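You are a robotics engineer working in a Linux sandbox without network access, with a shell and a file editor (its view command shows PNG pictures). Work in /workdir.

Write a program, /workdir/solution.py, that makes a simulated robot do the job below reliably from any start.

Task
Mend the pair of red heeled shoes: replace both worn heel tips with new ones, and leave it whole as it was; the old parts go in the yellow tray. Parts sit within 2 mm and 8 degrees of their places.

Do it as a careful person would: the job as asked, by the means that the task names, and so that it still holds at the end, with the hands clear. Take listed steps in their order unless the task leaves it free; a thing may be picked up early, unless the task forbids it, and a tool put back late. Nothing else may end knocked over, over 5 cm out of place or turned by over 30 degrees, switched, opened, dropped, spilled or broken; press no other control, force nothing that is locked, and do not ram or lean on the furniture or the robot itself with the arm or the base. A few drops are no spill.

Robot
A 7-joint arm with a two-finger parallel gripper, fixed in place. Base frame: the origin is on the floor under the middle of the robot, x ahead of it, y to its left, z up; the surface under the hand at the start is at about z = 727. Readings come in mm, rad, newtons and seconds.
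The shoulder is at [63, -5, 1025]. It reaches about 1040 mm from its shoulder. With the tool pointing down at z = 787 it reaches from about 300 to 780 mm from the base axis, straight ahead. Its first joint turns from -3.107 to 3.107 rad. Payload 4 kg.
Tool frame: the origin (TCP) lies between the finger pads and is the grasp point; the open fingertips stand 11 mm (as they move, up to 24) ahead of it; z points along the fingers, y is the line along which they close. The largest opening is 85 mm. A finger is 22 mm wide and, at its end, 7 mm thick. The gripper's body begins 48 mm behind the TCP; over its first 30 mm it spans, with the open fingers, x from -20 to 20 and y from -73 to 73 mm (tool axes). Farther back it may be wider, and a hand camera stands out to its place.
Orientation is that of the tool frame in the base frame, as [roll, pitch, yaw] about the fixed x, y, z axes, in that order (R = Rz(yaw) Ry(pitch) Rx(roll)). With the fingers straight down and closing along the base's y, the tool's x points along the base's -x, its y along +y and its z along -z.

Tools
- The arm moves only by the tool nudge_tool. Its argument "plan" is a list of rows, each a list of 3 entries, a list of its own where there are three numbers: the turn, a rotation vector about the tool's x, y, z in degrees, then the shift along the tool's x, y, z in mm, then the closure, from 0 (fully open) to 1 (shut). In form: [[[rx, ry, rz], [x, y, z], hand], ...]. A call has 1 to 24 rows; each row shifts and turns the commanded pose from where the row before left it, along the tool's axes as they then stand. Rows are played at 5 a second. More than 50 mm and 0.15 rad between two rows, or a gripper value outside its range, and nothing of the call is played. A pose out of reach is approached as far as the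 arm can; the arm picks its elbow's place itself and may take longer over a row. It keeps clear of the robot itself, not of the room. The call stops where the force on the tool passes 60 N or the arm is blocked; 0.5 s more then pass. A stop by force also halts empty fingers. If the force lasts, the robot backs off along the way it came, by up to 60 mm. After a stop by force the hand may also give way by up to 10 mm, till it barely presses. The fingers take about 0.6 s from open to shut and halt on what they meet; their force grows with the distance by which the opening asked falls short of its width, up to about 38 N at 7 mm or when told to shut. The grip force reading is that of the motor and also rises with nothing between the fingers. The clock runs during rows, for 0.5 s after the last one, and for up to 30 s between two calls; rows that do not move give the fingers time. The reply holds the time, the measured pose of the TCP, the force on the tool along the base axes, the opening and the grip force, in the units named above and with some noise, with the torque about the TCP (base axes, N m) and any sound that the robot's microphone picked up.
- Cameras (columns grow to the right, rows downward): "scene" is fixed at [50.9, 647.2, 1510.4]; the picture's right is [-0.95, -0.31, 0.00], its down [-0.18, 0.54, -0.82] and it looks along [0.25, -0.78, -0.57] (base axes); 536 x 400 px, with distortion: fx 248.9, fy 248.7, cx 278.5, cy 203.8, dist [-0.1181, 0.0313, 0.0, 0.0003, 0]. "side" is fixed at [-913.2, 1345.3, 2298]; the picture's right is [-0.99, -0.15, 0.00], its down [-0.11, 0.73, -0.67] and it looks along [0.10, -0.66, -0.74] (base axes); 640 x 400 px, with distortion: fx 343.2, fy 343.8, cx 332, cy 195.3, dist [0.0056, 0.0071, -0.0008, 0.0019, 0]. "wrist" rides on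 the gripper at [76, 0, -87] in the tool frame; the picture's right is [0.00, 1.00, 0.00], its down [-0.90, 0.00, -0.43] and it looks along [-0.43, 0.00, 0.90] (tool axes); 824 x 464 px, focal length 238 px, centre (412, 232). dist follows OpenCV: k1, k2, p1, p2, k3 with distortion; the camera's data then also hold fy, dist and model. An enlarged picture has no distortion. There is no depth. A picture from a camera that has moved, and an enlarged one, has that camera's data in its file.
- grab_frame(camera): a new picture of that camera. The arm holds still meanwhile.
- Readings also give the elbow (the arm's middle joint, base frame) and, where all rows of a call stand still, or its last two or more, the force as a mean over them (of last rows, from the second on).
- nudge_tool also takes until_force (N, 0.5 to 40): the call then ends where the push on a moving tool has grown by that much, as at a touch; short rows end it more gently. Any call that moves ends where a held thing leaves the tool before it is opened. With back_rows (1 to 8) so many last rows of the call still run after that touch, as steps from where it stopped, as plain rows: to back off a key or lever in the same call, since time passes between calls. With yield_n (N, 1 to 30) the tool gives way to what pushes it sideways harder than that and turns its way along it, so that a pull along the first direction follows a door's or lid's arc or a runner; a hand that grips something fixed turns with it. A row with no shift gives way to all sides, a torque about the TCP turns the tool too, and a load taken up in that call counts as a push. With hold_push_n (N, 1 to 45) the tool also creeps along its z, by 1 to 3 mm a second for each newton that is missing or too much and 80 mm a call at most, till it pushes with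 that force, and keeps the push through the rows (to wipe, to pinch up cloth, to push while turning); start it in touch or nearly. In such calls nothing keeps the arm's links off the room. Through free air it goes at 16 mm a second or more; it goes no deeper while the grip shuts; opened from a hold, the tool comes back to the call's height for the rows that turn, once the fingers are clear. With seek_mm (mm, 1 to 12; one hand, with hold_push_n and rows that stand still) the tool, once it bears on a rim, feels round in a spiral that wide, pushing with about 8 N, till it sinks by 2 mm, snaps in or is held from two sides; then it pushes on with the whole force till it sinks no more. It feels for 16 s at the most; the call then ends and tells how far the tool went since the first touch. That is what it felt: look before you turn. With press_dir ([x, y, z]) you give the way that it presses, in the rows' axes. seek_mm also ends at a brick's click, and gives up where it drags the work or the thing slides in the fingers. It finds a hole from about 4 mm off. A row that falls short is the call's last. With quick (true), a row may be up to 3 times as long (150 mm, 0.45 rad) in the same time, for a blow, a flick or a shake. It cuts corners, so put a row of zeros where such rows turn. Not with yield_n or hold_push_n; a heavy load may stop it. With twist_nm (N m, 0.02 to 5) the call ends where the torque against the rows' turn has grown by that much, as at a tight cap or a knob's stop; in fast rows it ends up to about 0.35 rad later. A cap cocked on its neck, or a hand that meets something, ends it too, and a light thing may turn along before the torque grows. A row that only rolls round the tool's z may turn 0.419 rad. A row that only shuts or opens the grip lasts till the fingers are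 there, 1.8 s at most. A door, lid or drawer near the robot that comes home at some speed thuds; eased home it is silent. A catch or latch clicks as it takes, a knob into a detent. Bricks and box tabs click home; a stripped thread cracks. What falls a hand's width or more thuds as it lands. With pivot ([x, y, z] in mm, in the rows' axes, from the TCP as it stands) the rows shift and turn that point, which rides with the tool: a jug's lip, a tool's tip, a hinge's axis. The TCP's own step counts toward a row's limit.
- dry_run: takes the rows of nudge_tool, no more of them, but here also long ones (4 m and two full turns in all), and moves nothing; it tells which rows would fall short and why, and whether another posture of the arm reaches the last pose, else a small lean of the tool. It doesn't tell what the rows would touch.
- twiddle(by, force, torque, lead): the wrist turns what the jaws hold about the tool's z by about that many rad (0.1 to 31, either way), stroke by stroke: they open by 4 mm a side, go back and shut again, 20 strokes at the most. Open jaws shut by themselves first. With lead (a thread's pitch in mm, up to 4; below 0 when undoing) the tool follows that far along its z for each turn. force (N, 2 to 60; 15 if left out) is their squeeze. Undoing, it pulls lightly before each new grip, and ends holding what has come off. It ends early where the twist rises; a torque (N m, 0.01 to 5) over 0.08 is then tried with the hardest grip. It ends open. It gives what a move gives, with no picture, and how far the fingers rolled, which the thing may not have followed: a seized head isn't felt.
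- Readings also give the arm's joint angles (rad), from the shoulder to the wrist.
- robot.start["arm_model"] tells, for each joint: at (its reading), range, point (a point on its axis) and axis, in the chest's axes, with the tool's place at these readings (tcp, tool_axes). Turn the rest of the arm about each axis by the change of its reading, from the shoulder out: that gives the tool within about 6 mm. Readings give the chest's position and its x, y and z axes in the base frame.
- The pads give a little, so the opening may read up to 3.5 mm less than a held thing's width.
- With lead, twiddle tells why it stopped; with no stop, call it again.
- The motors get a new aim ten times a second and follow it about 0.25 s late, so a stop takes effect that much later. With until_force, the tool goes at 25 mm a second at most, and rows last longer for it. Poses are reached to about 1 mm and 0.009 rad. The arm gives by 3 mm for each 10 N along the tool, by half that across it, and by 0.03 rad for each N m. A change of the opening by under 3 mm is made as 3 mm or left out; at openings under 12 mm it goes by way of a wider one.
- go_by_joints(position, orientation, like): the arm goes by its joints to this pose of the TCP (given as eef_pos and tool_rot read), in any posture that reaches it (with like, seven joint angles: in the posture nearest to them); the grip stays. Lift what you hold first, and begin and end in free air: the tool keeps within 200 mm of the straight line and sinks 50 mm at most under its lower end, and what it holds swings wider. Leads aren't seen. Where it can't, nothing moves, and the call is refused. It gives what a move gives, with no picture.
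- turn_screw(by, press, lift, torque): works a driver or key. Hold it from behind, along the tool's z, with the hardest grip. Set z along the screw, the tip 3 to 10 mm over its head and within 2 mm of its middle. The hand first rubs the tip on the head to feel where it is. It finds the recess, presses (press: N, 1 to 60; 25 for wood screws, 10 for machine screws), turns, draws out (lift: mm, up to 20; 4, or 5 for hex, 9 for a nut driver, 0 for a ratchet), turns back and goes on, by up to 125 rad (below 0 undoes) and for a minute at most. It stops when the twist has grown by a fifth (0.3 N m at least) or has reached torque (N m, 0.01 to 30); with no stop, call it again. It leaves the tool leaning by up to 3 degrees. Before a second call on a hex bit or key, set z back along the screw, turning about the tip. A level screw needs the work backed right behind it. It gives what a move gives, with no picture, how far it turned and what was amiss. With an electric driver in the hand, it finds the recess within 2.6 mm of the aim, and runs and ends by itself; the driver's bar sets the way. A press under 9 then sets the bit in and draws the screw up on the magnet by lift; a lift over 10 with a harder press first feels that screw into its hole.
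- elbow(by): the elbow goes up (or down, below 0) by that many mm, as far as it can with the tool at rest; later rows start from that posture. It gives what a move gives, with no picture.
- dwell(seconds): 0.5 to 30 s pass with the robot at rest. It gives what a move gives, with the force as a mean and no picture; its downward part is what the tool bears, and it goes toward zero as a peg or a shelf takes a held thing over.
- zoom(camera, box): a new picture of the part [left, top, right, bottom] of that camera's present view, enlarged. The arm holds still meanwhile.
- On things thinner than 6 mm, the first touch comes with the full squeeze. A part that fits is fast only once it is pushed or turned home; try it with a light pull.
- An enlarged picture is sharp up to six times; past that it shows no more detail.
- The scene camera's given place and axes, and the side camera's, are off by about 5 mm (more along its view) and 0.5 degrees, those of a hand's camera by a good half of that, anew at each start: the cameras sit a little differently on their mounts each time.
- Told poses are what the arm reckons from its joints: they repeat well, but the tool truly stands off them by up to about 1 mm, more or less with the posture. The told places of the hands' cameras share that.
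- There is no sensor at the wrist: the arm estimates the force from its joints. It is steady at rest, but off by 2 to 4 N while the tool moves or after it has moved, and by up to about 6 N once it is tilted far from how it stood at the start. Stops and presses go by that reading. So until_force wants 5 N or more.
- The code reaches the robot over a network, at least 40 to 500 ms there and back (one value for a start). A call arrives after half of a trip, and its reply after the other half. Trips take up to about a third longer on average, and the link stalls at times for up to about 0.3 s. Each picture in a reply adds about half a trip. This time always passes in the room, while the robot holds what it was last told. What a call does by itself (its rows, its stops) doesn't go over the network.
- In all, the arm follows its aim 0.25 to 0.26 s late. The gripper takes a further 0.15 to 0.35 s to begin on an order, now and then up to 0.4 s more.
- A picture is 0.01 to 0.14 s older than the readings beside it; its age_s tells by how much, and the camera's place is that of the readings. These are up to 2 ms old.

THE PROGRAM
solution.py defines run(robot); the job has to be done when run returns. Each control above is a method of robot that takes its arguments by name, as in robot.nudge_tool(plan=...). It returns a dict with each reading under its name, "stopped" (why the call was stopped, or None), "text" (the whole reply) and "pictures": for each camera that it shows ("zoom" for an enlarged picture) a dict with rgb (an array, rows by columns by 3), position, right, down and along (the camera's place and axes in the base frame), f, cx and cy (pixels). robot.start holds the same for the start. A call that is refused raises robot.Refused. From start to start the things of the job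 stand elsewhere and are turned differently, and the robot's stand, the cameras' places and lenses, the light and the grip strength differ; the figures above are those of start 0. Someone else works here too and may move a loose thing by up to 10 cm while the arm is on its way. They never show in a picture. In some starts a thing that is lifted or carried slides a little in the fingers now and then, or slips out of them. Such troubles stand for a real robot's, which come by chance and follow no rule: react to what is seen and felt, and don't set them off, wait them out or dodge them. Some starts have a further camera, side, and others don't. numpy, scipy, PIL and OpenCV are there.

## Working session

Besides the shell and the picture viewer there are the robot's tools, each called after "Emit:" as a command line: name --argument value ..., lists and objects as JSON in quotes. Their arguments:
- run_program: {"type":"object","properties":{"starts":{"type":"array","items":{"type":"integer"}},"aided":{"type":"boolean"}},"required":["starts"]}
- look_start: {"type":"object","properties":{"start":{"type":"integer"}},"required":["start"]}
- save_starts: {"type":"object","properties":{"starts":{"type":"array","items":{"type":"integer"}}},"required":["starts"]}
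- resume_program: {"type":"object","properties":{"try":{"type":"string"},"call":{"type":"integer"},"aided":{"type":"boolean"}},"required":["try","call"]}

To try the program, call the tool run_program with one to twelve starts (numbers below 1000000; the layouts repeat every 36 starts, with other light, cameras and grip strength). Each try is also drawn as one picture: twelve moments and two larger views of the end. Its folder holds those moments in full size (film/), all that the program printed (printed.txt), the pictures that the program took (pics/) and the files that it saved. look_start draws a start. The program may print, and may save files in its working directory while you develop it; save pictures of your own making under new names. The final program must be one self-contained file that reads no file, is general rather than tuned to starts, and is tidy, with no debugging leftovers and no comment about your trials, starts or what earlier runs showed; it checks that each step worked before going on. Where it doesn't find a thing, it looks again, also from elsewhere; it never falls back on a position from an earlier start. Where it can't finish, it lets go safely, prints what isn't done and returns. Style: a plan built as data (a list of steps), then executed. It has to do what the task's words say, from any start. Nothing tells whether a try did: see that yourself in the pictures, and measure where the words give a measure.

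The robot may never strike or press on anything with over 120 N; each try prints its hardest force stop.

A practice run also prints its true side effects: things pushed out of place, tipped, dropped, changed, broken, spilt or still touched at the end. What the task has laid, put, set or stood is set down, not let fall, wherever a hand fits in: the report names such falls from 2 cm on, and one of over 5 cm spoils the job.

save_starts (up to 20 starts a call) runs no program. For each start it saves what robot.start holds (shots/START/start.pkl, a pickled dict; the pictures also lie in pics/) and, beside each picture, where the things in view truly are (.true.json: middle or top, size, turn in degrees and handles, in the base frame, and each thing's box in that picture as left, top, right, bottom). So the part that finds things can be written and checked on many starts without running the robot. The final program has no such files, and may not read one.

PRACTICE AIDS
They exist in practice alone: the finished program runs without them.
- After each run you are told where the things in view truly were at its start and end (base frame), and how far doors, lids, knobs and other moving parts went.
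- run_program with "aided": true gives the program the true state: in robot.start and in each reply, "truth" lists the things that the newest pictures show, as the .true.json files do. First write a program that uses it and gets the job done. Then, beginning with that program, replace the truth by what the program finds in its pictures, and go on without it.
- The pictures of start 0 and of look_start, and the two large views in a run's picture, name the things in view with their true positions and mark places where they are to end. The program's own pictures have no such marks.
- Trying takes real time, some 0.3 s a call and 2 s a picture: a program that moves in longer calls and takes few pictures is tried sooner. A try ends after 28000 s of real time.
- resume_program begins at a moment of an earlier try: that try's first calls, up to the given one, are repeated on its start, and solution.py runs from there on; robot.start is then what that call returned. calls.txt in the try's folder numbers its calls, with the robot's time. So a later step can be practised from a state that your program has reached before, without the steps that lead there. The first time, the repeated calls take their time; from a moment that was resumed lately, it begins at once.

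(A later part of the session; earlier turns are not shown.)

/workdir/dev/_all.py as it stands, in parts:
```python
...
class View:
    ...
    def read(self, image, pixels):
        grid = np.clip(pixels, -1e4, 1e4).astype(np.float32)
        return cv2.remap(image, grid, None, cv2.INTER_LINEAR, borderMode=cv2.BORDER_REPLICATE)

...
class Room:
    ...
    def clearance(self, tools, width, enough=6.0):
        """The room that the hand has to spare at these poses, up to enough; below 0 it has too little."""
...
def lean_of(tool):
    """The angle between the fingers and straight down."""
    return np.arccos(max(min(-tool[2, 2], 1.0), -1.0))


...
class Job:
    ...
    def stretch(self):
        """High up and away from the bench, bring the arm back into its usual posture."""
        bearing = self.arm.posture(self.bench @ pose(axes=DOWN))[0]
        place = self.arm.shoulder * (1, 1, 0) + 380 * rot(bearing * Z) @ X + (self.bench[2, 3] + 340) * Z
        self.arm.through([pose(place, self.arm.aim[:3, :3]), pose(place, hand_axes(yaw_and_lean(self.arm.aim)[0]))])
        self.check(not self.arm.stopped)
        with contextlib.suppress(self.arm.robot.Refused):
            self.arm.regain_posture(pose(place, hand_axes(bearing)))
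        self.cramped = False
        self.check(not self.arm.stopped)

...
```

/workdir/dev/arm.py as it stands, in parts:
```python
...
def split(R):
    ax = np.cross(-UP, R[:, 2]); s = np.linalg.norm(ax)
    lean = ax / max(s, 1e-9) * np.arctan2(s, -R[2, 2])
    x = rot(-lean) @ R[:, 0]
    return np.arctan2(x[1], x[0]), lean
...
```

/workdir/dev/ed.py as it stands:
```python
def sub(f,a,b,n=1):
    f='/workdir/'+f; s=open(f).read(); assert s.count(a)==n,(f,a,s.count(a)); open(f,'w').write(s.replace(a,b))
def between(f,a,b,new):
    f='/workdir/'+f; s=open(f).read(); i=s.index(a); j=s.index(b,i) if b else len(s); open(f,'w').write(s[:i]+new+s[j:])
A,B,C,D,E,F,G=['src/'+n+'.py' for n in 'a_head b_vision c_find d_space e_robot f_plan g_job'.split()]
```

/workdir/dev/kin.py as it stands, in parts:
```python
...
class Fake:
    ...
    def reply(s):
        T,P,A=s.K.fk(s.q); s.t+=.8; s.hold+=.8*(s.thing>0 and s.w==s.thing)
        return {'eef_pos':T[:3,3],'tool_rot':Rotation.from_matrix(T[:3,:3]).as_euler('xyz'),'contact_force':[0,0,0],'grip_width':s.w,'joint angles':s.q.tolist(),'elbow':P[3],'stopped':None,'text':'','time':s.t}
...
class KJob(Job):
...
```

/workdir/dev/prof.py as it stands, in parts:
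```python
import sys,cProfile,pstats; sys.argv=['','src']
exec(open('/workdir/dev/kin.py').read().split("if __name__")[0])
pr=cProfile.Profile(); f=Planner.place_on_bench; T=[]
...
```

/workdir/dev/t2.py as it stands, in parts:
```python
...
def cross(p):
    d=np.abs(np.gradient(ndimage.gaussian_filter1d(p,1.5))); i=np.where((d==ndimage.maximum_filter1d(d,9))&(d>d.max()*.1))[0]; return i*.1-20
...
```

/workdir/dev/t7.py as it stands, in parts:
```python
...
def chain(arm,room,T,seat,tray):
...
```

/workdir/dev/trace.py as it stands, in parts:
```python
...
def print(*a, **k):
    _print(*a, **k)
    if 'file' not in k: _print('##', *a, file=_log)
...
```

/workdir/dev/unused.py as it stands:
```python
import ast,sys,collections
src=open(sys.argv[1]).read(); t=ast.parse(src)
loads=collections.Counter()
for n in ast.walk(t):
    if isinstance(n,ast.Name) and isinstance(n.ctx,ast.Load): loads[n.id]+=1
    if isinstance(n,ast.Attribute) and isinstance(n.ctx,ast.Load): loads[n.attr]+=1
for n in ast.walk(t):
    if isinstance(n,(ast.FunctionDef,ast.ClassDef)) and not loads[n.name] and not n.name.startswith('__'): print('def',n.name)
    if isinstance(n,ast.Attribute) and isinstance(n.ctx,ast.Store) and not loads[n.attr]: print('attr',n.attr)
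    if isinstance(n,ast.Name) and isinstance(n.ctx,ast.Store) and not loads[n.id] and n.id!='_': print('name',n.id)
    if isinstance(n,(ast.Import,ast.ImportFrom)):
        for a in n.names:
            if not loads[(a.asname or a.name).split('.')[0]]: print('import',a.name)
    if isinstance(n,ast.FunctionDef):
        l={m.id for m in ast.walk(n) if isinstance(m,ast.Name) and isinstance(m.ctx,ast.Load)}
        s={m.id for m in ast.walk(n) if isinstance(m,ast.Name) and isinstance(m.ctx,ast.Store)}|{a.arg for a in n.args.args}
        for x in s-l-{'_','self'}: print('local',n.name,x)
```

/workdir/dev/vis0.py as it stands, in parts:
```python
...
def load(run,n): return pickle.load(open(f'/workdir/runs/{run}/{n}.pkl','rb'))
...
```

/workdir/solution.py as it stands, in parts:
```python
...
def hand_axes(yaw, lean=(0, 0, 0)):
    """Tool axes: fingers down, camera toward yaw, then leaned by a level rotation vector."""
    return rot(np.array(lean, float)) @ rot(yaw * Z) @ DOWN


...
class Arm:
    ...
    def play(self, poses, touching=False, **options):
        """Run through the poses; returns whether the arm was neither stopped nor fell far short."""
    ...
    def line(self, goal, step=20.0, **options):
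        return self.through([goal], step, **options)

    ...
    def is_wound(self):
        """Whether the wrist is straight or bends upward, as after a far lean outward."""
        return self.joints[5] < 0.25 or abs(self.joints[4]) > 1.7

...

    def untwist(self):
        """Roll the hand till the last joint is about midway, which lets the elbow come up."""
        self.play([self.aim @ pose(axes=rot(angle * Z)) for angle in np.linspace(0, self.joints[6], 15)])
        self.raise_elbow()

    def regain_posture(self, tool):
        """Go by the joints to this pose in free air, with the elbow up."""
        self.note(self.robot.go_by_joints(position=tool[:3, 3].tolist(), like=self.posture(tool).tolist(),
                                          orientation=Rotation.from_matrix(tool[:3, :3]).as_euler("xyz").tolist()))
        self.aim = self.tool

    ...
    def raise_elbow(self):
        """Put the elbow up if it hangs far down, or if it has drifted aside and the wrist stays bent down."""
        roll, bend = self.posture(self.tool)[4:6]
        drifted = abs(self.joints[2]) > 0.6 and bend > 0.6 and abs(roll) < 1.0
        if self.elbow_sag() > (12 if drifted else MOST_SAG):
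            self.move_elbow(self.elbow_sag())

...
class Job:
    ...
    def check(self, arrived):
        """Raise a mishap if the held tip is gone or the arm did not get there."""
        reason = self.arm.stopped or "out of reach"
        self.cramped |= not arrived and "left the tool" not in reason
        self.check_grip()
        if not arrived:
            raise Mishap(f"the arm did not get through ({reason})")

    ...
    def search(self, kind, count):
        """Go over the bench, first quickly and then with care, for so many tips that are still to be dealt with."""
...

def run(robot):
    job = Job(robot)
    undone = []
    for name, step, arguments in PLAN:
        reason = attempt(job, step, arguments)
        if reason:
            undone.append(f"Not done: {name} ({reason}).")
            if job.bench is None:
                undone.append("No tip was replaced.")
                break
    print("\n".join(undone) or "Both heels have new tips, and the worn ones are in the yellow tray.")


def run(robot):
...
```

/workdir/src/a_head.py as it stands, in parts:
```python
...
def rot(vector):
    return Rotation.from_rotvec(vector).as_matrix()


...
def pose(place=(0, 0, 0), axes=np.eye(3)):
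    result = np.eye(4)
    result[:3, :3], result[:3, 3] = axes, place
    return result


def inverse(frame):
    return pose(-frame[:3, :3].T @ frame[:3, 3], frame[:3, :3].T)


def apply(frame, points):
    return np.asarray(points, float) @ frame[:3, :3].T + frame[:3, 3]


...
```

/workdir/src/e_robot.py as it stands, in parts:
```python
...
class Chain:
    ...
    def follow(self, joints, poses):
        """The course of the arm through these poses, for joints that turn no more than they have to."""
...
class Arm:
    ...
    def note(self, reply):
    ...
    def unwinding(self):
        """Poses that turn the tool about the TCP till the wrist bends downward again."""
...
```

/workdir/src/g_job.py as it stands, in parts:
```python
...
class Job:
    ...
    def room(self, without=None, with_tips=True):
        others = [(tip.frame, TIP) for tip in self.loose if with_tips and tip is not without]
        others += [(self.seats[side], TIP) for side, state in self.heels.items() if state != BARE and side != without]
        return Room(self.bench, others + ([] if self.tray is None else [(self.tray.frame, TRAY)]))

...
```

```bash
cd /workdir && cat > dev/t70.py <<'EOF'
import sys; sys.argv=['x','src']; __name__='k'
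exec(open('/workdir/dev/kin.py').read())
st=pickle.load(open('/workdir/shots/12/start.pkl','rb'))
for q in ([0.78,0.62,0.78,1.45,2.7,-1.25,-0.94],[0.82,0.22,0.96,1.59,2.96,-1.43,-0.83],[-0.16,0.73,0.22,1.18,2.6,-1.44,2.08]):
    r=Fake(st); j=KJob(r); B=r.B=j.bench=pose((609.7, 32.1, 740.1), rot(np.radians(0.6) * Z))
    r.q=np.array(q); j.arm.note(r.reply()); j.arm.aim=r.aim=j.arm.tool
    P=j.arm.unwinding(); qq=r.q
    print(apply(inverse(B),j.arm.tool[:3,3]))
    for p in P:
        c=j.arm.chain.follow(qq,[p]); qq=c.joints
        print(round(np.degrees(lean_of(p))),qq,round(j.room().clearance([p],33),1),apply(inverse(B),c.elbows[0]).round())
EOF
python dev/t70.py
```

```text
[-67.95 128.82 214.28]
6 [ 0.85  0.56  0.81  1.56  2.72 -1.1  -0.95] 6.0 [-393.  138.  638.]
12 [ 0.93  0.51  0.84  1.67  2.74 -0.94 -0.97] 6.0 [-416.  135.  650.]
17 [ 1.    0.47  0.87  1.77  2.76 -0.78 -0.99] 6.0 [-438.  130.  659.]
23 [ 1.08  0.43  0.9   1.88  2.78 -0.62 -1.02] 6.0 [-457.  126.  666.]
29 [ 1.15  0.4   0.93  1.98  2.79 -0.45 -1.04] 6.0 [-473.  122.  671.]
35 [ 1.21  0.38  0.95  2.08  2.79 -0.27 -1.06] 6.0 [-485.  120.  674.]
40 [ 1.24  0.38  0.94  2.17  2.78 -0.09 -1.07] 6.0 [-492.  121.  675.]
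46 [ 1.24  0.38  0.89  2.26  2.77  0.11 -1.08] 6.0 [-492.  121.  674.]
52 [ 1.2   0.4   0.81  2.35  2.77  0.32 -1.12] 6.0 [-484.  123.  672.]
57 [ 1.15  0.44  0.73  2.42  2.79  0.54 -1.19] 6.0 [-470.  134.  665.]
55 [ 1.26  0.45  0.84  2.37  2.67  0.41 -1.09] 6.0 [-484.  147.  663.]
53 [ 1.38  0.49  0.98  2.31  2.55  0.26 -0.99] 6.0 [-503.  167.  655.]
58 [ 1.34  0.53  0.87  2.38  2.56  0.47 -1.07] 6.0 [-493.  177.  648.]
58 [ 1.49  0.62  1.05  2.31  2.37  0.31 -0.94] 6.0 [-522.  214.  629.]
63 [ 1.45  0.67  0.94  2.37  2.39  0.5  -1.03] 6.0 [-510.  230.  616.]
62 [ 1.53  0.71  1.04  2.32  2.28  0.38 -0.94] 6.0 [-526.  247.  603.]
61 [ 1.6   0.78  1.16  2.27  2.16  0.23 -0.84] 6.0 [-547.  270.  584.]
67 [ 1.57  0.82  1.06  2.31  2.17  0.41 -0.93] 6.0 [-540.  280.  573.]
69 [ 1.67  0.99  1.21  2.25  1.94  0.25 -0.79] 6.0 [-573.  321.  521.]
75 [ 1.66  1.05  1.13  2.27  1.95  0.4  -0.89] 6.0 [-569.  337.  496.]
78 [ 1.73  1.24  1.26  2.21  1.54  0.23 -0.57] 6.0 [-602.  367.  426.]
84 [ 1.74  1.33  1.23  2.19  1.46  0.31 -0.58] 6.0 [-607.  380.  377.]
90 [ 1.74  1.42  1.19  2.16  1.38  0.39 -0.59] 6.0 [-607.  387.  342.]
91 [ 1.71  1.39  1.14  2.11  1.24  0.49 -0.44] 6.0 [-594.  385.  363.]
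92 [ 1.68  1.36  1.09  2.06  1.15  0.59 -0.35] 6.0 [-583.  385.  369.]
[-170.58   -7.06  338.22]
6 [ 0.92  0.12  0.97  1.68  3.05 -1.3  -0.93] 6.0 [-508.   14.  701.]
11 [ 1.01  0.01  0.95  1.77  3.17 -1.17 -1.06] 6.0 [-537.  -21.  705.]
17 [ 1.06 -0.1   0.9   1.86  3.3  -1.06 -1.2 ] 6.0 [-562.  -63.  704.]
23 [ 1.06 -0.19  0.82  1.95  3.41 -0.95 -1.31] 6.0 [-583.  -99.  698.]
28 [ 1.03 -0.27  0.76  2.04  3.49 -0.84 -1.39] 6.0 [-602. -125.  690.]
33 [ 0.99 -0.34  0.71  2.12  3.56 -0.72 -1.44] 6.0 [-621. -145.  682.]
39 [ 0.95 -0.4   0.69  2.21  3.61 -0.6  -1.47] 6.0 [-639. -160.  673.]
44 [ 0.92 -0.45  0.69  2.29  3.66 -0.46 -1.49] 6.0 [-656. -172.  665.]
50 [ 0.89 -0.48  0.71  2.37  3.7  -0.31 -1.49] 6.0 [-670. -180.  658.]
55 [ 0.86 -0.51  0.76  2.46  3.75 -0.14 -1.47] 6.0 [-680. -184.  653.]
61 [ 0.86 -0.52  0.85  2.54  3.8   0.05 -1.44] 6.0 [-683. -185.  651.]
67 [ 0.89 -0.51  1.    2.62  3.85  0.27 -1.39] 6.0 [-677. -184.  653.]
72 [ 0.98 -0.48  1.23  2.7   3.9   0.52 -1.31] 6.0 [-657. -184.  660.]
70 [ 0.85 -0.43  1.05  2.69  3.83  0.48 -1.33] 6.0 [-652. -157.  671.]
68 [ 0.71 -0.39  0.85  2.68  3.73  0.42 -1.33] 6.0 [-661. -132.  677.]
70 [ 0.5  -0.3   0.6   2.73  3.53  0.55 -1.24] 6.0 [-646.  -86.  690.]
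67 [ 0.36 -0.32  0.36  2.68  3.33  0.41 -1.14] 6.0 [-671.  -78.  684.]
64 [ 0.19 -0.32  0.14  2.63  3.15  0.3  -1.05] 6.0 [-680.  -58.  684.]
70 [ 0.21 -0.25  0.16  2.74  3.16  0.57 -1.06] 6.0 [-662.  -54.  689.]
67 [ 0.1  -0.29 -0.02  2.67  2.95  0.42 -0.92] 6.0 [-673.  -45.  687.]
64 [-0.07 -0.31 -0.22  2.61  2.76  0.28 -0.79] 6.0 [-682.  -24.  684.]
70 [-0.08 -0.25 -0.32  2.7   2.71  0.55 -0.81] 6.0 [-665.  -22.  689.]
66 [-0.19 -0.29 -0.41  2.63  2.56  0.39 -0.67] 6.0 [-676.  -10.  686.]
63 [-0.36 -0.34 -0.54  2.56  2.41  0.22 -0.52] 6.0 [-687.   16.  680.]
68 [-0.41 -0.28 -0.73  2.63  2.34  0.48 -0.56] 6.0 [-674.   18.  684.]
64 [-0.64 -0.39 -0.89  2.54  2.08  0.27 -0.32] 6.0 [-681.   56.  676.]
69 [-0.75 -0.33 -1.15  2.58  2.03  0.52 -0.4 ] 6.0 [-669.   64.  678.]
66 [-0.79 -0.42 -1.09  2.52  1.9   0.33 -0.22] 6.0 [-681.   86.  668.]
63 [-0.97 -0.61 -1.03  2.46  1.64  0.    0.08] 6.0 [-693.  136.  646.]
66 [-1.06 -0.69 -1.16  2.47  1.53  0.07  0.08] 6.0 [-686.  221.  597.]
70 [-1.1  -0.73 -1.3   2.45  1.4   0.2   0.1 ] 6.0 [-686.  225.  594.]
74 [-1.16 -0.8  -1.42  2.42  1.31  0.29  0.09] 6.0 [-677.  254.  572.]
78 [-1.22 -0.87 -1.53  2.39  1.22  0.38  0.08] 6.0 [-668.  278.  550.]
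77 [-1.25 -0.82 -1.61  2.34  1.11  0.5   0.18] 6.0 [-657.  262.  572.]
77 [-1.28 -0.79 -1.67  2.29  1.03  0.59  0.25] 6.0 [-646.  259.  579.]
[ -0.04 -58.82 214.  ]
22 [-0.13  0.66  0.23  1.31  2.6  -1.29  2.1 ] 6.0 [-297.  -69.  618.]
21 [-0.1   0.59  0.24  1.43  2.59 -1.14  2.11] 6.0 [-319.  -58.  635.]
21 [-0.07  0.52  0.25  1.54  2.59 -0.99  2.12] 6.0 [-340.  -48.  649.]
23 [-0.03  0.47  0.26  1.65  2.58 -0.83  2.13] 6.0 [-360.  -40.  660.]
26 [ 0.01  0.42  0.26  1.75  2.57 -0.67  2.13] 6.0 [-378.  -32.  668.]
29 [ 0.05  0.38  0.26  1.85  2.56 -0.5   2.13] 6.0 [-393.  -26.  675.]
33 [ 0.09  0.35  0.25  1.94  2.54 -0.33  2.13] 6.0 [-405.  -20.  679.]
38 [ 0.12  0.34  0.22  2.03  2.51 -0.15  2.13] 6.0 [-412.  -16.  682.]
43 [0.12 0.34 0.16 2.11 2.48 0.05 2.13] 6.0 [-414.  -14.  682.]
48 [0.12 0.35 0.09 2.18 2.47 0.25 2.1 ] 6.0 [-409.  -16.  681.]
53 [0.14 0.38 0.04 2.24 2.47 0.46 2.04] 6.0 [-396.  -13.  676.]
50 [0.34 0.39 0.23 2.18 2.15 0.37 2.31] 6.0 [-400.   17.  675.]
51 [0.45 0.41 0.31 2.16 1.98 0.39 2.43] 6.0 [-395.   40.  670.]
51 [0.53 0.43 0.36 2.13 1.83 0.43 2.55] 6.0 [-392.   57.  666.]
50 [0.56 0.44 0.39 2.09 1.63 0.43 2.66] 6.0 [-391.   65.  664.]
49 [0.57 0.45 0.39 2.05 1.45 0.45 2.77] 6.0 [-389.   68.  662.]
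48 [0.56 0.45 0.38 2.03 1.36 0.46 2.77] 6.0 [-389.   66.  662.]
47 [0.55 0.45 0.37 2.01 1.28 0.47 2.77] 6.0 [-388.   64.  662.]
46 [0.54 0.45 0.35 1.98 1.2  0.48 2.76] 6.0 [-387.   61.  663.]
45 [0.52 0.45 0.34 1.96 1.13 0.49 2.76] 6.0 [-386.   58.  663.]
```

```bash
cd /workdir && pkill -f dev/kin.py; cp solution.py /tmp/harness_full.py; python - <<'EOF'
s=open('/tmp/harness_full.py').read()
open('/tmp/harness.py','w').write(s[s.rindex('\n\ndef run(robot):'):])
EOF
cp src_065/* src/; cd dev; python - <<'EOF'
from ed import *
sub(E,'''    def regain_posture(self, tool):''','''    def untwist(self):
        """Roll the hand till the last joint is about midway, which lets the elbow come up."""
        self.play([self.aim @ pose(axes=rot(angle * Z)) for angle in np.linspace(0, self.joints[6], 15)])
        self.raise_elbow()

    def regain_posture(self, tool):''')
sub(G,'''        with contextlib.suppress(self.arm.robot.Refused):
            self.arm.regain_posture(pose(place, hand_axes(bearing)))
''','''        goal = pose(place, hand_axes(bearing))
        if self.arm.is_wound():  # the wrist can only turn over while it is nearly straight
            out = rot(bearing * Z) @ X
            lean = 0.75 * np.cross(out, Z)
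            goal = pose(place + 90 * out, hand_axes(bearing, lean))
            self.arm.untwist()
            self.arm.line(pose(goal[:3, 3], rot(lean) @ self.arm.aim[:3, :3]))
            self.check(not self.arm.stopped)
        with contextlib.suppress(self.arm.robot.Refused):
            self.arm.regain_posture(goal)
''')
EOF
cd ..; cat src/[a-z]_*.py /tmp/harness.py > solution.py; python - <<'EOF'
import re,glob
import numpy as np
B=[]
for r in glob.glob('/workdir/runs/0[3456]*_start*/log.txt'):
    m=re.search(r'bench \[([^\]]*)\] ([-\d.]+)',open(r).read())
    if m: B.append([*map(float,m[1].split()),float(m[2])])
B=np.array(B); d=B[:,:2]-(63,-5); a=np.radians(B[:,3])
sx=-(d[:,0]*np.cos(a)+d[:,1]*np.sin(a)); sy=-(-d[:,0]*np.sin(a)+d[:,1]*np.cos(a))
print('shoulder in bench x',sx.min(),sx.max(),'y',sy.min(),sy.max(),'yaw',B[:,3].min(),B[:,3].max())
EOF
```

```text
shoulder in bench x -607.8290940861878 -377.0219891283262 y -167.8086972571665 459.2558269761613 yaw -46.9 95.2
```

Emit:
resume_program --try "066_start156" --call 124

```text
start 156: the program ran to its end; ended at 211 s after 9 calls; force stops 0; side effects: ht tip0 is still touched; picture: runs/070_start156/film.png
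truly, at the start (base frame, mm): black heel tip middle [549.0, 24.0, 748.0], turned -140.0 degrees; black heel tip middle [531.0, 111.0, 749.0], turned 100.0 degrees; worn heel tip middle [609.0, -19.0, 879.0], turned 0.0 degrees; worn heel tip middle [609.0, 85.0, 879.0], turned 0.0 degrees; scrap top [633.0, -167.0, 743.0], turned -90.0 degrees
truly, at the end (base frame, mm): black heel tip middle [571.0, -20.0, 927.0], turned 91.0 degrees; black heel tip middle [609.0, 85.0, 879.0], turned 0.0 degrees; worn heel tip middle [659.0, -167.0, 753.0], turned 1.0 degrees; worn heel tip middle [602.0, -167.0, 753.0], turned 0.0 degrees; scrap top [633.0, -167.0, 743.0], turned -90.0 degrees; yellow tray middle [633.0, -167.0, 753.0], turned -90.0 degrees; blue centre cleat middle [551.0, 349.0, 758.0], turned -90.0 degrees
model at [-0.08814, 0.00593, 0.11222, 1.47184, 0.00087, 1.66295, -2.94105] [371.0, -61.9, 140.4] now [-0.082, 1.398, 1.634, 0.787, 1.648, -1.733, -3.06]
model miss (np.float64(0.8436569945961293), np.float64(0.0017812468651693671)) 420.7122769779841 314.48856894965195 309.5002100160838 [[-3.05433 -2.19911 -3.05433  0.03491 -3.05433 -2.04204 -3.05433]
 [ 1.87     2.19911  3.05433  2.53073  3.05433  2.04204  3.05433]]
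186.4 [  59. -317.   99.] 0 [-0.08  1.38  1.64  0.78  1.66 -1.75 -3.06] 32.5 None
191.8 [-171.   -8.  340.] 0 [ 0.94  0.92  2.09  1.59  2.29 -1.96 -2.95] 32.5 None
195.3 [-171.   -8.  340.] 0 [ 1.03  0.32  1.32  1.59  2.83 -1.48 -0.67] 32.5 None
197.0 [-171.   -8.  340.] 0 [ 0.81  0.21  0.94  1.59  2.97 -1.43 -0.84] 32.5 None
199.9 [-81.  -3. 340.] 43 [ 2.04  0.17  2.21  2.11  2.52 -0.45 -0.39] 32.5 None
202.6 [-71. 130. 214.] 43 [ 1.12  0.33  0.77  2.24  2.3   0.06 -0.59] 32.5 None
205.2 [-71. 130. 215.] 53 [1.34 0.57 0.73 2.05 1.08 0.56 0.34] 32.5 None
210.5 [-41. -52. 215.] 0 [ 0.26  0.58  0.51  1.42 -0.29  1.22  0.29] 32.5 None
```

```bash
cd /workdir && cp src_065/* src/ && diff -r src src_065; ./build.sh final; python dev/unused.py solution.py; awk 'length>120' solution.py | wc -l; grep -n -i -E "open\(|pickle|truth|debug|trial|start [0-9]|print\(" solution.py; cat src/b_vision.py
```

```text
1950 solution.py
def run
0
1934:            print(f"Trying again: {reason}.")
1950:    print("\n".join(undone) or "Both heels have new tips, and the worn ones are in the yellow tray.")
# ---------------------------------------------------------------- pictures

class View:
    """A picture with its camera's pose; mount corrects the told pose."""

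    def __init__(self, picture, mount=np.eye(4)):
        axes = np.array([picture["right"], picture["down"], picture["along"]], float).T
        self.frame = pose(picture["position"], rot(rotvec(axes))) @ mount
        self.eye = self.frame[:3, 3]
        self.f = picture["f"]
        self.centre = np.array([picture["cx"], picture["cy"]]) - 0.5
        self.rgb = np.ascontiguousarray(picture["rgb"])
        self.size = np.array(self.rgb.shape[1::-1])

    def tone(self):
        """Log colours, in which dark and bright things show alike contrast."""
        return np.log(cv2.GaussianBlur(self.rgb.astype(np.float32), (0, 0), 1.0) + 12)

    def project(self, points):
        local = (points - self.eye) @ self.frame[:3, :3]
        return self.centre + self.f * local[..., :2] / np.maximum(local[..., 2:], 1e-3)

    def scale(self, point):
        """Pixels per mm at this point."""
        return self.f / max((point - self.eye) @ self.frame[:3, 2], 1e-3)

    def inside(self, pixels, margin=0):
        return ((pixels >= margin) & (pixels <= self.size - 1 - margin)).all(-1)

    def read(self, image, pixels):
        grid = np.clip(pixels, -1e4, 1e4).astype(np.float32)
        return cv2.remap(image, grid, None, cv2.INTER_LINEAR, borderMode=cv2.BORDER_REPLICATE)

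    def patch(self, points, spacing):
        """Log colours on a grid of points that lie so many mm apart, and where it is in view."""
        pixels = self.project(points)
        middle = points[points.shape[0] // 2, points.shape[1] // 2]
        blur = 0.35 * spacing * min(self.scale(middle), 20)
        image = np.log(cv2.GaussianBlur(self.rgb.astype(np.float32), (0, 0), max(blur, 0.5)) + 12)
        return self.read(image, pixels), self.inside(pixels)


def plane_grid(frame, xs, ys):
    gx, gy = np.meshgrid(xs, ys, indexing="ij")
    return apply(frame, np.stack([gx, gy, 0 * gx], -1))


def peaks(score, size, count):
    """Indices of the highest local maxima."""
    found = np.argwhere(score == ndimage.maximum_filter(score, size))
    return found[np.argsort(-score[tuple(found.T)])[:count]]


# ---------------------------------------------------------------- edge models
# A model maps the eye's place (in the thing's frame) to rows of edge samples:
# point, tangent, polarity (1: brighter on the left, seen from outside; 0: either)
# and the part that the sample belongs to.

OUTLINE, CREASE, MARK, PIN = range(4)


def edge_rows(points, tangents, polarity, part):
    rows = np.empty((len(points), 8))
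    rows[:, :3], rows[:, 3:6], rows[:, 6], rows[:, 7] = points, tangents, polarity, part
    return rows


def segment(a, b, count, polarity=0, part=MARK):
    a, b = np.array(a, float), np.array(b, float)
    return edge_rows(a + np.outer((np.arange(count) + 0.5) / count, b - a), unit(b - a), polarity, part)


def circle(centre, radius, count, polarity):
    angle = np.arange(count) * 2 * np.pi / count
    out = np.stack([np.cos(angle), np.sin(angle), 0 * angle], -1)
    return edge_rows(centre + radius * out, np.cross(Z, out), polarity, MARK)


def d_outline(radius):
    """Points round the D, anticlockwise, with their outward normals."""
    angle = np.linspace(np.pi / 2, 3 * np.pi / 2, 26)
    arc = np.stack([np.cos(angle), np.sin(angle), 0 * angle], -1)
    side = np.linspace(2, radius - 1.5, 7)[:, None] * X
    front = np.linspace(1.5 - radius, radius - 1.5, 16)[:, None] * Y
    points = np.vstack([radius * arc, side - radius * Y, front + radius * X, side[::-1] + radius * Y])
    return points, np.vstack([arc, [-Y] * 7, [X] * 16, [Y] * 7])


RIM, RIM_OUT = d_outline(RADIUS - BEVEL)
RIBS = np.vstack([segment((x + s * RIB_WIDTH / 2, -s * RIB_HALF, 0), (x + s * RIB_WIDTH / 2, s * RIB_HALF, 0), 6, 1)
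                  for x in RIB_X for s in (1, -1)]
                 + [segment((x + s * 0.1, s * RIB_HALF, 0), (x - s * 0.1, s * RIB_HALF, 0), 1, 1)
                    for x in RIB_X for s in (1, -1)])


def over_plate(points, margin=0.0):
    x, y = points[..., 0], points[..., 1]
    return (np.hypot(np.minimum(x, 0), y) < RADIUS + margin) & (x < RADIUS + margin)


def plate_edges(eye):
    """The plate's silhouette, and the creases between faces that are both in sight."""
    rows = []
    tangent = np.cross(Z, RIM_OUT)
    for height, normal in ((-BEVEL, Z), (BEVEL - THICK, -Z)):
        points = RIM + height * Z
        sight = unit(eye - points)
        face, wall = sight @ normal > 0, (sight * RIM_OUT).sum(1) > 0
        graze = unit(np.cross(tangent, sight))
        graze *= np.sign((graze * (RIM_OUT + normal)).sum(1))[:, None]
        crease = face & wall
        points = points + BEVEL * np.where(crease[:, None], unit(RIM_OUT + normal), graze)
        rows.append(edge_rows(points, tangent, 0, np.where(crease, CREASE, OUTLINE))[face | wall])
    sight = unit(eye)
    across = unit(np.cross(Z, sight))
    count = int(round(4 * np.hypot(*sight[:2])))
    for out in (across, -across):
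        corner = (RADIUS - BEVEL) * (out if out[0] < 0 else X + np.sign(out[1]) * Y) + BEVEL * out
        rows.append(segment(corner - Z, corner - (THICK - 1) * Z, count, 0, OUTLINE))
    return np.vstack(rows)


def pin_edges(eye):
    """Those flanks of the pins that the plate does not hide."""
    sight = unit(eye)
    across = unit(np.cross(Z, sight)) * PIN_RADIUS
    count = int(round(4 * np.hypot(*sight[:2])))
    flanks = [x * X + side * across for x in PIN_X for side in (-1, 1)]
    rows = np.vstack([segment(top - (THICK + 1) * Z, top - (PIN_END - 2) * Z, count, 0, PIN) for top in flanks])
    if eye[2] > -THICK:
        sight = eye - rows[:, :3]
        rows = rows[~over_plate(rows[:, :3] + sight * (-THICK - rows[:, 2:3]) / sight[:, 2:], 1.0)]
    return rows


def worn_tip_edges(eye):
    return np.vstack([plate_edges(eye), pin_edges(eye)])


def new_tip_edges(eye):
    ribs = RIBS if unit(eye)[2] > 0.3 else RIBS[:0]
    return np.vstack([worn_tip_edges(eye), ribs])


def bare_heel_edges(eye):
    """The heel's face, in the frame of the tip that belongs on it."""
    rows = plate_edges(eye + THICK * Z)
    rows = np.vstack([rows[rows[:, 2] > -2]] + [circle(x * X, HOLE_RADIUS, 24, -1) for x in PIN_X])
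    rows[:, 2] -= THICK
    return rows


def pad_edges(width):
    """The pale flanks of both finger pads, in the tool's frame."""
    low, high = finger_reach(width) - 37.5, finger_reach(width) - 4
    rows = []
    for side in (-1, 1):
        near, far = sorted(side * (width / 2 + np.array([1.55, 6.75])))
        rows += [segment((11, far, low + 1), (11, far, high), 14, 1),
                 segment((11, near, high), (11, near, low + 1), 14, 1),
                 segment((11, near + 0.8, low), (11, far - 0.8, low), 8, 1)]
    return np.vstack(rows)


# ---------------------------------------------------------------- model fitting

def edge_probe(view, frame, rows, reach):
    """Look across each model edge, up to reach mm, for the nearest strong edge in the picture.

    Returns the points, their normals in the picture, and the offsets (mm) and strengths found.
    """
    points = apply(frame, rows[:, :3])
    scale = view.scale(points.mean(0))
    pixels = view.project(points)
    along = unit(view.project(points + 0.1 * rows[:, 3:6] @ frame[:3, :3].T) - pixels)
    left = np.stack([along[:, 1], -along[:, 0]], -1)
    pitch = max(reach * scale / 12, 0.7)
    count = int(np.ceil(reach * scale / pitch)) + 1
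    steps = np.arange(-count, count + 1) * pitch
    line = pixels[:, None] + steps[:, None] * left[:, None]
    profile = sum(view.read(view.tone, line + k * 0.4 * scale * along[:, None]) for k in (-1, 0, 1)) / 3
    slope = ndimage.gaussian_filter1d(profile, max(0.12 * scale / pitch, 0.6), axis=1, order=1) * scale / pitch
    signed = np.maximum(slope.mean(2) * rows[:, 6:7], 0)
    strength = np.where(rows[:, 6:7] != 0, signed, np.sqrt((slope ** 2).mean(2)))
    before, here, after = strength[:, :-2], strength[:, 1:-1], strength[:, 2:]
    merit = np.where((here > before) & (here >= after), here / (here + 0.25), 0)
    best = np.argmax(merit * np.exp(-(steps[1:-1] / scale / reach) ** 2), 1)
    before, here, after, merit = (a[np.arange(len(rows)), best] for a in (before, here, after, merit))
    fine = np.clip(0.5 * (before - after) / np.minimum(before - 2 * here + after, -1e-6), -0.5, 0.5)
    return points, left * (1 / scale), (steps[1:-1][best] + fine * pitch) / scale, merit * view.inside(pixels, 2)


UPRIGHT = (5, 5, 8, 0.001, 0.001, 0.2)  # the slack of a thing that cannot tilt


def nudged(frame, step):
    """The frame shifted by step[:3] and turned about its origin by step[3:], in base axes."""
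    return pose(frame[:3, 3] + step[:3], rot(step[3:]) @ frame[:3, :3])


def fit(views, model, frame, slack, reaches):
    """Refine a pose so that the model's edges meet those in the pictures.

    slack: how far the first guess may be off, as three shifts and three turns in
    base axes, or as a matrix whose rows are the restraints.
    """
    guess = frame
    restraint = np.diag(1 / np.array(slack, float)) if np.ndim(slack) == 1 else slack
    for reach in reaches:
        slopes, offsets, weights = [], [], []
        for view in views:
            rows = model(apply(inverse(frame), view.eye))
            points, normal, offset, merit = edge_probe(view, frame, rows, reach)
            pixels = view.project(points)
            shift = np.stack([((view.project(points + 0.01 * axis) - pixels) * normal).sum(1) * 100
                              for axis in (X, Y, Z)], -1)
            slopes.append(np.hstack([shift, np.cross(points - frame[:3, 3], shift)]))
            offsets.append(offset)
            weights.append(merit * np.where(rows[:, 7] == CREASE, 0.3, 1))
        slopes, offsets, weights = np.vstack(slopes), np.hstack(offsets), np.hstack(weights)
        gone = np.hstack([frame[:3, 3] - guess[:3, 3], rotvec(frame[:3, :3] @ guess[:3, :3].T)])
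        step = np.zeros(6)
        for width in (1.0, 0.5, 0.3):
            spread = max(width * reach, 0.15)
            weight = weights / (1 + ((offsets - slopes @ step) / spread) ** 2) ** 2 / max(0.5 * reach, 0.4) ** 2
            step = np.linalg.solve(slopes.T @ (slopes * weight[:, None]) + restraint.T @ restraint,
                                   slopes.T @ (weight * offsets) - restraint.T @ restraint @ gone)
        frame = nudged(frame, step)
    return frame


def support(view, model, frame, parts=(OUTLINE, MARK, PIN)):
    """For each edge sample of these parts, its normal in the picture and how well the picture bears it out."""
    rows = model(apply(inverse(frame), view.eye))
    rows = rows[np.isin(rows[:, 7], parts)]
    if not len(rows):
        return np.eye(2), np.zeros(2)
    _, normal, offset, merit = edge_probe(view, frame, rows, 1.0)
    return normal, np.minimum(merit * 2.5, 1) * np.exp(-(offset / 0.45) ** 2)


def agreement(view, model, frame, parts=(OUTLINE, MARK, PIN)):
    """How well the picture bears out the model's edges, from 0 to 1."""
    return float(support(view, model, frame, parts)[1].mean())


def likeness(view, model, frame):
    """Agreement in which the weakest direction counts for half, so that two parallel lines do not pass for a tip."""
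    normal, borne = support(view, model, frame)
    weights = (normal @ circle(0 * Z, 1, 24, 0)[:, :2].T) ** 2 + 1e-12
    return float(borne.mean() + (borne @ weights / weights.sum(0)).min()) / 2


def scan(view, model, frame, shifts, tolerance=0.6):
    """The best of many shifts of a pose, and how strong the edges under the model are there."""
    rows = model(apply(inverse(frame), view.eye))
    rows = rows[rows[:, 7] != CREASE]
    points = apply(frame, rows[:, :3])
    scale = view.scale(points.mean(0))
    along = unit(view.project(points + 0.1 * rows[:, 3:6] @ frame[:3, :3].T) - view.project(points))
    across = tolerance * scale * np.stack([along[:, 1], -along[:, 0]], -1)
    soft = cv2.GaussianBlur(view.tone, (0, 0), 0.5 * tolerance * scale)
    pixels = view.project(points + shifts[:, None])
    step = view.read(soft, pixels + across) - view.read(soft, pixels - across)
    step = np.where(rows[:, 6] != 0, step.mean(2) * rows[:, 6], np.sqrt((step ** 2).mean(2)))
    score = (step / (np.abs(step) + 0.12) * view.inside(pixels)).mean(1)
    return score.max(), shifted(frame, shifts[np.argmax(score)])


def lattice(axes, spans, step):
    """Shifts that fill a box along the given axes (rows)."""
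    return np.array(list(itertools.product(*[np.arange(-s, s + 0.01, step) for s in spans]))) @ np.array(axes)


def frame_along(z_axis):
    x_axis = unit(np.cross(Y if abs(z_axis[1]) < 0.9 else X, z_axis))
    return np.array([x_axis, np.cross(z_axis, x_axis), z_axis]).T


class Sketches:
    """A tip's edge directions as seen from every side, for finding it in any posture."""

    HALF, PLAY = 27, 12
    MIDDLE = -THICK / 2 * Z
    TILTS = ((0, 0.9, 6), (0.9, 2.0, 6), (2.0, 2.85, 2), (2.85, np.pi, 4))  # from, to, and guesses in that range

    def __init__(self, model, sides=170, spins=32):
        self.model, self.axes = model, []
        side = 2 * self.HALF + 1
        cells, values = [], []
        for k in range(sides):
            height, angle = 1 - (2 * k + 1) / sides, k * np.pi * (3 - np.sqrt(5))
            toward = np.append(np.sqrt(1 - height ** 2) * np.array([np.cos(angle), np.sin(angle)]), height)
            rows = model(self.MIDDLE + 250 * toward)
            weight = np.array([1, 0.3, 0.7, 0.7])[rows[:, 7].astype(int)]
            weight /= np.sqrt(100 * weight.sum())
            for spin in np.arange(spins) * 2 * np.pi / spins:
                axes = rot(spin * Z) @ frame_along(toward).T
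                points, tangents = (rows[:, :3] - self.MIDDLE) @ axes.T, rows[:, 3:6] @ axes.T
                spot = np.round(points[:, :2] * 250 / (250 - points[:, 2:])).astype(int) + self.HALF
                cell = 2 * (spot[:, 0] * side + spot[:, 1])
                twice = 2 * np.arctan2(tangents[:, 1], tangents[:, 0])
                cells.append(np.hstack([cell, cell + 1]))
                values.append(np.hstack([-weight * np.cos(twice), -weight * np.sin(twice)]))
                self.axes.append(axes)
        self.axes = np.array(self.axes)
        starts = np.cumsum([0] + [len(c) for c in cells])
        self.bank = sparse.csr_matrix((np.hstack(values).astype(np.float32), np.hstack(cells), starts),
                                      (len(cells), 2 * side * side))

    def guesses(self, view, near):
        """The likeliest poses of a tip about this point, some for each way that it may lie."""
        facing = pose(near, frame_along(unit(view.eye - near)))
        span = np.arange(-self.HALF - self.PLAY, self.HALF + self.PLAY + 0.1, 0.5)
        tone, _ = view.patch(plane_grid(facing, span, span), 0.5)
        dx, dy = (ndimage.gaussian_filter(tone, (0.8, 0.8, 0), order) * 2 for order in ((1, 0, 0), (0, 1, 0)))
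        field = np.stack([(dx * dx - dy * dy).mean(2), 2 * (dx * dy).mean(2)], -1)
        field /= (dx * dx + dy * dy).mean(2)[..., None] + 0.07 ** 2
        field = cv2.GaussianBlur(field, (0, 0), 1.3)[::2, ::2]
        side = 2 * self.HALF + 1
        offsets = [(i, j) for i in range(0, 2 * self.PLAY + 1) for j in range(i % 2, 2 * self.PLAY + 1, 2)]
        windows = np.stack([field[i:i + side, j:j + side].ravel() for i, j in offsets], 1)
        axes = facing[:3, :3] @ self.axes
        tilt, score = np.arccos(np.clip(axes[:, 2, 2], -1, 1)), self.bank @ windows
        ranking = np.argsort(-score.max(1))
        for least, most, count in self.TILTS:
            found = []
            for k in ranking[(least <= tilt[ranking]) & (tilt[ranking] <= most)]:
                middle = apply(facing, np.append(np.array(offsets[score[k].argmax()]) - self.PLAY, 0))
                guess = pose(middle - axes[k] @ self.MIDDLE, axes[k])
                if not any(gap < 3 and turn < 0.33 for gap, turn in (apart(guess, other) for other in found)):
                    found.append(guess)
                if len(found) == count:
                    break
            yield from found
```

```bash
cd /workdir && cat src/c_find.py
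```

```text
# ---------------------------------------------------------------- finding things

def blob_score(image, spacing, inner, outer, spare):
    """By how much a disc outshines its surround, leaving out the spare worst of 12 directions."""
    core = cv2.GaussianBlur(image, (0, 0), 0.5 * inner / spacing)
    soft = cv2.GaussianBlur(image, (0, 0), 3 / spacing)
    ring = [ndimage.shift(soft, np.round(outer / spacing * np.array([np.cos(a), np.sin(a)])), order=0, mode="nearest")
            for a in np.arange(12) * np.pi / 6]
    return core - np.sort(ring, 0)[11 - spare]


def bench_guesses(view, count):
    """Bench frames that fit two pale spots with dark between them and tan soles ahead, best first."""
    grid = plane_grid(pose((0, 0, BENCH_HEIGHT + TREAD_HEIGHT)), np.arange(0, 860, 2.0), np.arange(-800, 800, 2.0))
    pixels = view.project(grid)
    tone = view.read(view.tone, pixels)
    score = blob_score(1.5 * tone[..., 2] - 0.5 * tone[..., 0], 2.0, 13, 25, 1) * view.inside(pixels, 3)
    spots = [(score[i, j], grid[i, j]) for i, j in peaks(score, 13, 60) if score[i, j] > 0.1]
    ranked = []
    for (a, right), (b, left) in itertools.permutations(spots, 2):
        misfit = abs(np.linalg.norm(left - right) - HEEL_GAP)
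        if misfit < 14:
            across = unit(left - right)
            treads = pose((left + right) / 2, np.array([np.cross(across, Z), across, Z]).T)
            probes = plane_grid(shifted(treads, -8 * Z), (0, 90, 105, 120), (-HEEL_GAP / 2, 0, HEEL_GAP / 2))
            colour = view.read(view.tone, view.project(probes))
            soles, tips = colour[1:, ::2].mean(0), colour[0, ::2].mean(0)
            tan = np.minimum(soles[:, 0] - soles[:, 2] - tips[0] + tips[2], soles[:, 0] - colour[0, 1, 0]).min()
            ranked.append((min(a, b, 0.7) + min(tan, 0.6) - misfit / 50, shifted(treads, -TREAD_HEIGHT * Z)))
    return [frame for _, frame in sorted(ranked, key=lambda entry: -entry[0])[:count]]


def seat_of(bench, side):
    """The pose of a tip that sits on the left (1) or right (-1) heel."""
    return bench @ pose((0, side * HEEL_GAP / 2, TREAD_HEIGHT))


def bench_under(seats):
    left, right = seats[LEFT][:3, 3], seats[RIGHT][:3, 3]
    across = left - right
    return pose((left + right) / 2 - TREAD_HEIGHT * Z, rot(np.arctan2(-across[0], across[1]) * Z))


def find_upright(view, model, guess, play, turn, lift=UPRIGHT[2]):
    """Fit a level thing that lies within play mm sideways, lift mm in height and turn rad of the guess."""
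    shifts = lattice((X, Y), (play, play), 1.0)
    _, best = max((scan(view, model, guess @ pose(axes=rot(angle * Z)), shifts, 0.8)
                   for angle in np.arange(-turn, turn + 0.01, 0.08)), key=lambda result: result[0])
    return fit([view], model, best, (*UPRIGHT[:2], lift, *UPRIGHT[3:]), (2.5, 2, 1.5, 1, 0.7, 0.5))


def bench_grid(view, room):
    """Points 2 mm apart just over the bench, their log colours, and which of them are in plain sight."""
    grid = plane_grid(shifted(room.bench, 14 * Z), np.arange(-150, 240, 2.0), np.arange(-480, 760, 2.0))
    pixels, local = view.project(grid), apply(inverse(room.bench), grid)
    shown = view.inside(pixels, 3) & (pixels[..., 1] < view.centre[1] + 0.06 * view.f)  # the fingers begin there
    shown &= ((local[..., :2] > BENCH_TOP[0:4:2]) & (local[..., :2] < BENCH_TOP[1:4:2])).all(-1)
    shown[shown] = in_sight(view.eye, grid[shown], room.bench, TALL)
    return grid, view.read(view.tone, pixels), shown


def yellowness(tone):
    return tone[..., 1] - tone[..., 2]


def tray_pattern(points):
    """For points in the tray's frame: 1 in a band inside its outline, -1 in a band outside it, else 0."""
    depth = (TRAY_HALF - np.abs(points[..., :2])).min(-1) + 2
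    return (np.clip(depth / 2, -1, 1) * (depth < 16) * (depth > -14)).astype(np.float32)


def find_tray(view, room):
    """The yellow tray, or None."""
    grid, tone, shown = bench_grid(view, room)
    if not shown.any():
        return None
    yellow = yellowness(tone)
    image = (np.clip(yellow - np.median(yellow[shown]), 0, 0.3) - 0.05) * shown
    span = np.arange(-100, 101, 2.0)

    def best_place(yaw):
        kernel = tray_pattern(plane_grid(pose(axes=rot(-yaw * Z)), span, span))
        score = cv2.filter2D(image, -1, kernel, borderType=cv2.BORDER_CONSTANT)
        place = grid[np.unravel_index(np.argmax(score), score.shape)] - 14 * Z
        return score.max(), pose(place, room.bench[:3, :3] @ rot(yaw * Z)), np.count_nonzero(kernel)

    _, frame, whole = max(map(best_place, np.radians(np.arange(-90, 90, 3))), key=lambda result: result[0])
    pattern = tray_pattern(apply(inverse(frame), grid)) * shown
    inside, outside = yellow[pattern > 0], yellow[pattern < 0]
    if min(len(inside), len(outside)) < 0.18 * whole or np.median(inside) - np.median(outside) < 0.12:
        return None
    level = (np.median(inside) + np.median(outside)) / 2
    if min(np.mean(inside > level), np.mean(outside < level)) < 0.75:
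        return None
    return Tray(frame, np.count_nonzero(pattern) / whole, level)


def tray_misfit(view, tray):
    """The share of the picture round the tray that is yellow where it should not be, or the other way round."""
    span = np.arange(-110, 111, 4.0)
    grid = plane_grid(tray.frame, span, span)
    pixels = view.project(grid)
    shown = view.inside(pixels, 3) & (pixels[..., 1] < view.centre[1] - 0.1 * view.f)
    yellow = yellowness(view.read(view.tone, pixels)) > tray.level
    return np.count_nonzero(shown & (yellow == in_sight(view.eye, grid, tray.frame, TRAY))) / (shown.sum() + 1)


def is_over(tray, point):
    return tray is not None and (np.abs(apply(inverse(tray.frame), point)[:2]) < TRAY_HALF).all()


def tip_spots(view, room, kind):
    """Points where a loose tip of this kind may lie, with a score each, best first."""
    grid, tone, shown = bench_grid(view, room)
    image = 0.5 * tone[..., 2] - tone[..., 0] if kind == NEW else tone[..., 2]
    if kind == NEW and shown.any():
        below = view.eye + (grid - view.eye) * (view.eye[2] - room.bench[2, 3]) / (view.eye[2] - grid[0, 0, 2])
        plain = ndimage.binary_erosion(shown & in_sight(view.eye, below, room.bench, DARK))
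        image = np.maximum(image - np.median(image[shown]), 0) * plain
    score = blob_score(image, 2.0, 13, 28, 3) * ndimage.binary_erosion(shown)
    return [(score[i, j], grid[i, j]) for i, j in peaks(score, 15, 30) if score[i, j] > 0.05]


def evidence(view, model, frame):
    """How many of the model's edge samples the picture bears out, less a toll on all of them."""
    rows = model(apply(inverse(frame), view.eye))
    return (agreement(view, model, frame) - 0.5) * np.count_nonzero(rows[:, 7] != CREASE)


def face_tone(view, frame):
    """The log brightness of the plate."""
    span = np.linspace(-11, 11, 12)
    pixels = view.project(plane_grid(frame @ pose(Sketches.MIDDLE), span, span))
    return float(np.median(view.read(view.tone, pixels)[..., 2]))


def find_tip(view, room, sketches, near, expected=()):
    """The likeliest pose of a tip that lies about this point, perhaps in one of the expected poses."""
    def merit(frame):
        hull = apply(frame, TIP_HULL)
        afloat, sunk = room.distance(hull, 20), room.bench[2, 3] - hull[:, 2].min()
        return evidence(view, sketches.model, frame) - 2 * max(afloat - 3, sunk - 3, 0)

    best = max((fit([view], sketches.model, guess, (5, 5, 4, 0.2, 0.2, 0.2), (2.5, 2, 1.5, 1, 1, 0.7, 0.5, 0.5))
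                for guess in itertools.chain(expected, sketches.guesses(view, near))), key=merit)
    upward = best[:3, np.argmax(np.abs(best[2, :3]))]
    flat = pose(best[:3, 3], rot(np.cross(upward, Z) * np.sign(upward[2])) @ best[:3, :3])
    flat = fit([view], sketches.model, flat, UPRIGHT, (1.5, 1, 0.7, 0.5))
    return flat if merit(flat) > merit(best) - 2.5 else best


def find_held(view, plain_model, tool, guess):
    """The pose of a tip that is squashed between the pads and may have slid or swung, and how well it fits."""
    axes = tool[:3, :3]
    line = axes[:, 1] @ guess[:3, :3]

    def model(eye):
        rows = plain_model(eye)
        rows[:, :3] -= SQUASH * np.outer((rows[:, :3] - Sketches.MIDDLE) @ line, line)
        return rows

    guess = shifted(guess, -((apply(guess, Sketches.MIDDLE) - tool[:3, 3]) @ axes[:, 1]) * axes[:, 1])
    shifts = lattice(axes.T[::2], (9, 9), 1.0)
    starts = sorted((scan(view, model, nudged(guess, np.append(np.zeros(3), swing * axes[:, 1])), shifts)
                     for swing in np.arange(-0.6, 0.61, 0.1)), key=lambda result: -result[0])
    restraint = np.kron(np.eye(2), axes.T) / np.array([3, 1, 3, 0.05, 0.1, 0.05])[:, None]
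    fits = [fit([view], model, start, restraint, (2, 1.5, 1, 0.7, 0.5, 0.5))
            for start in [guess] + [start for _, start in starts[:5]]]
    frame = max(fits, key=lambda frame: agreement(view, model, frame, range(4)) - 0.005 * apart(frame, guess)[0])
    return frame, agreement(view, model, frame)
```

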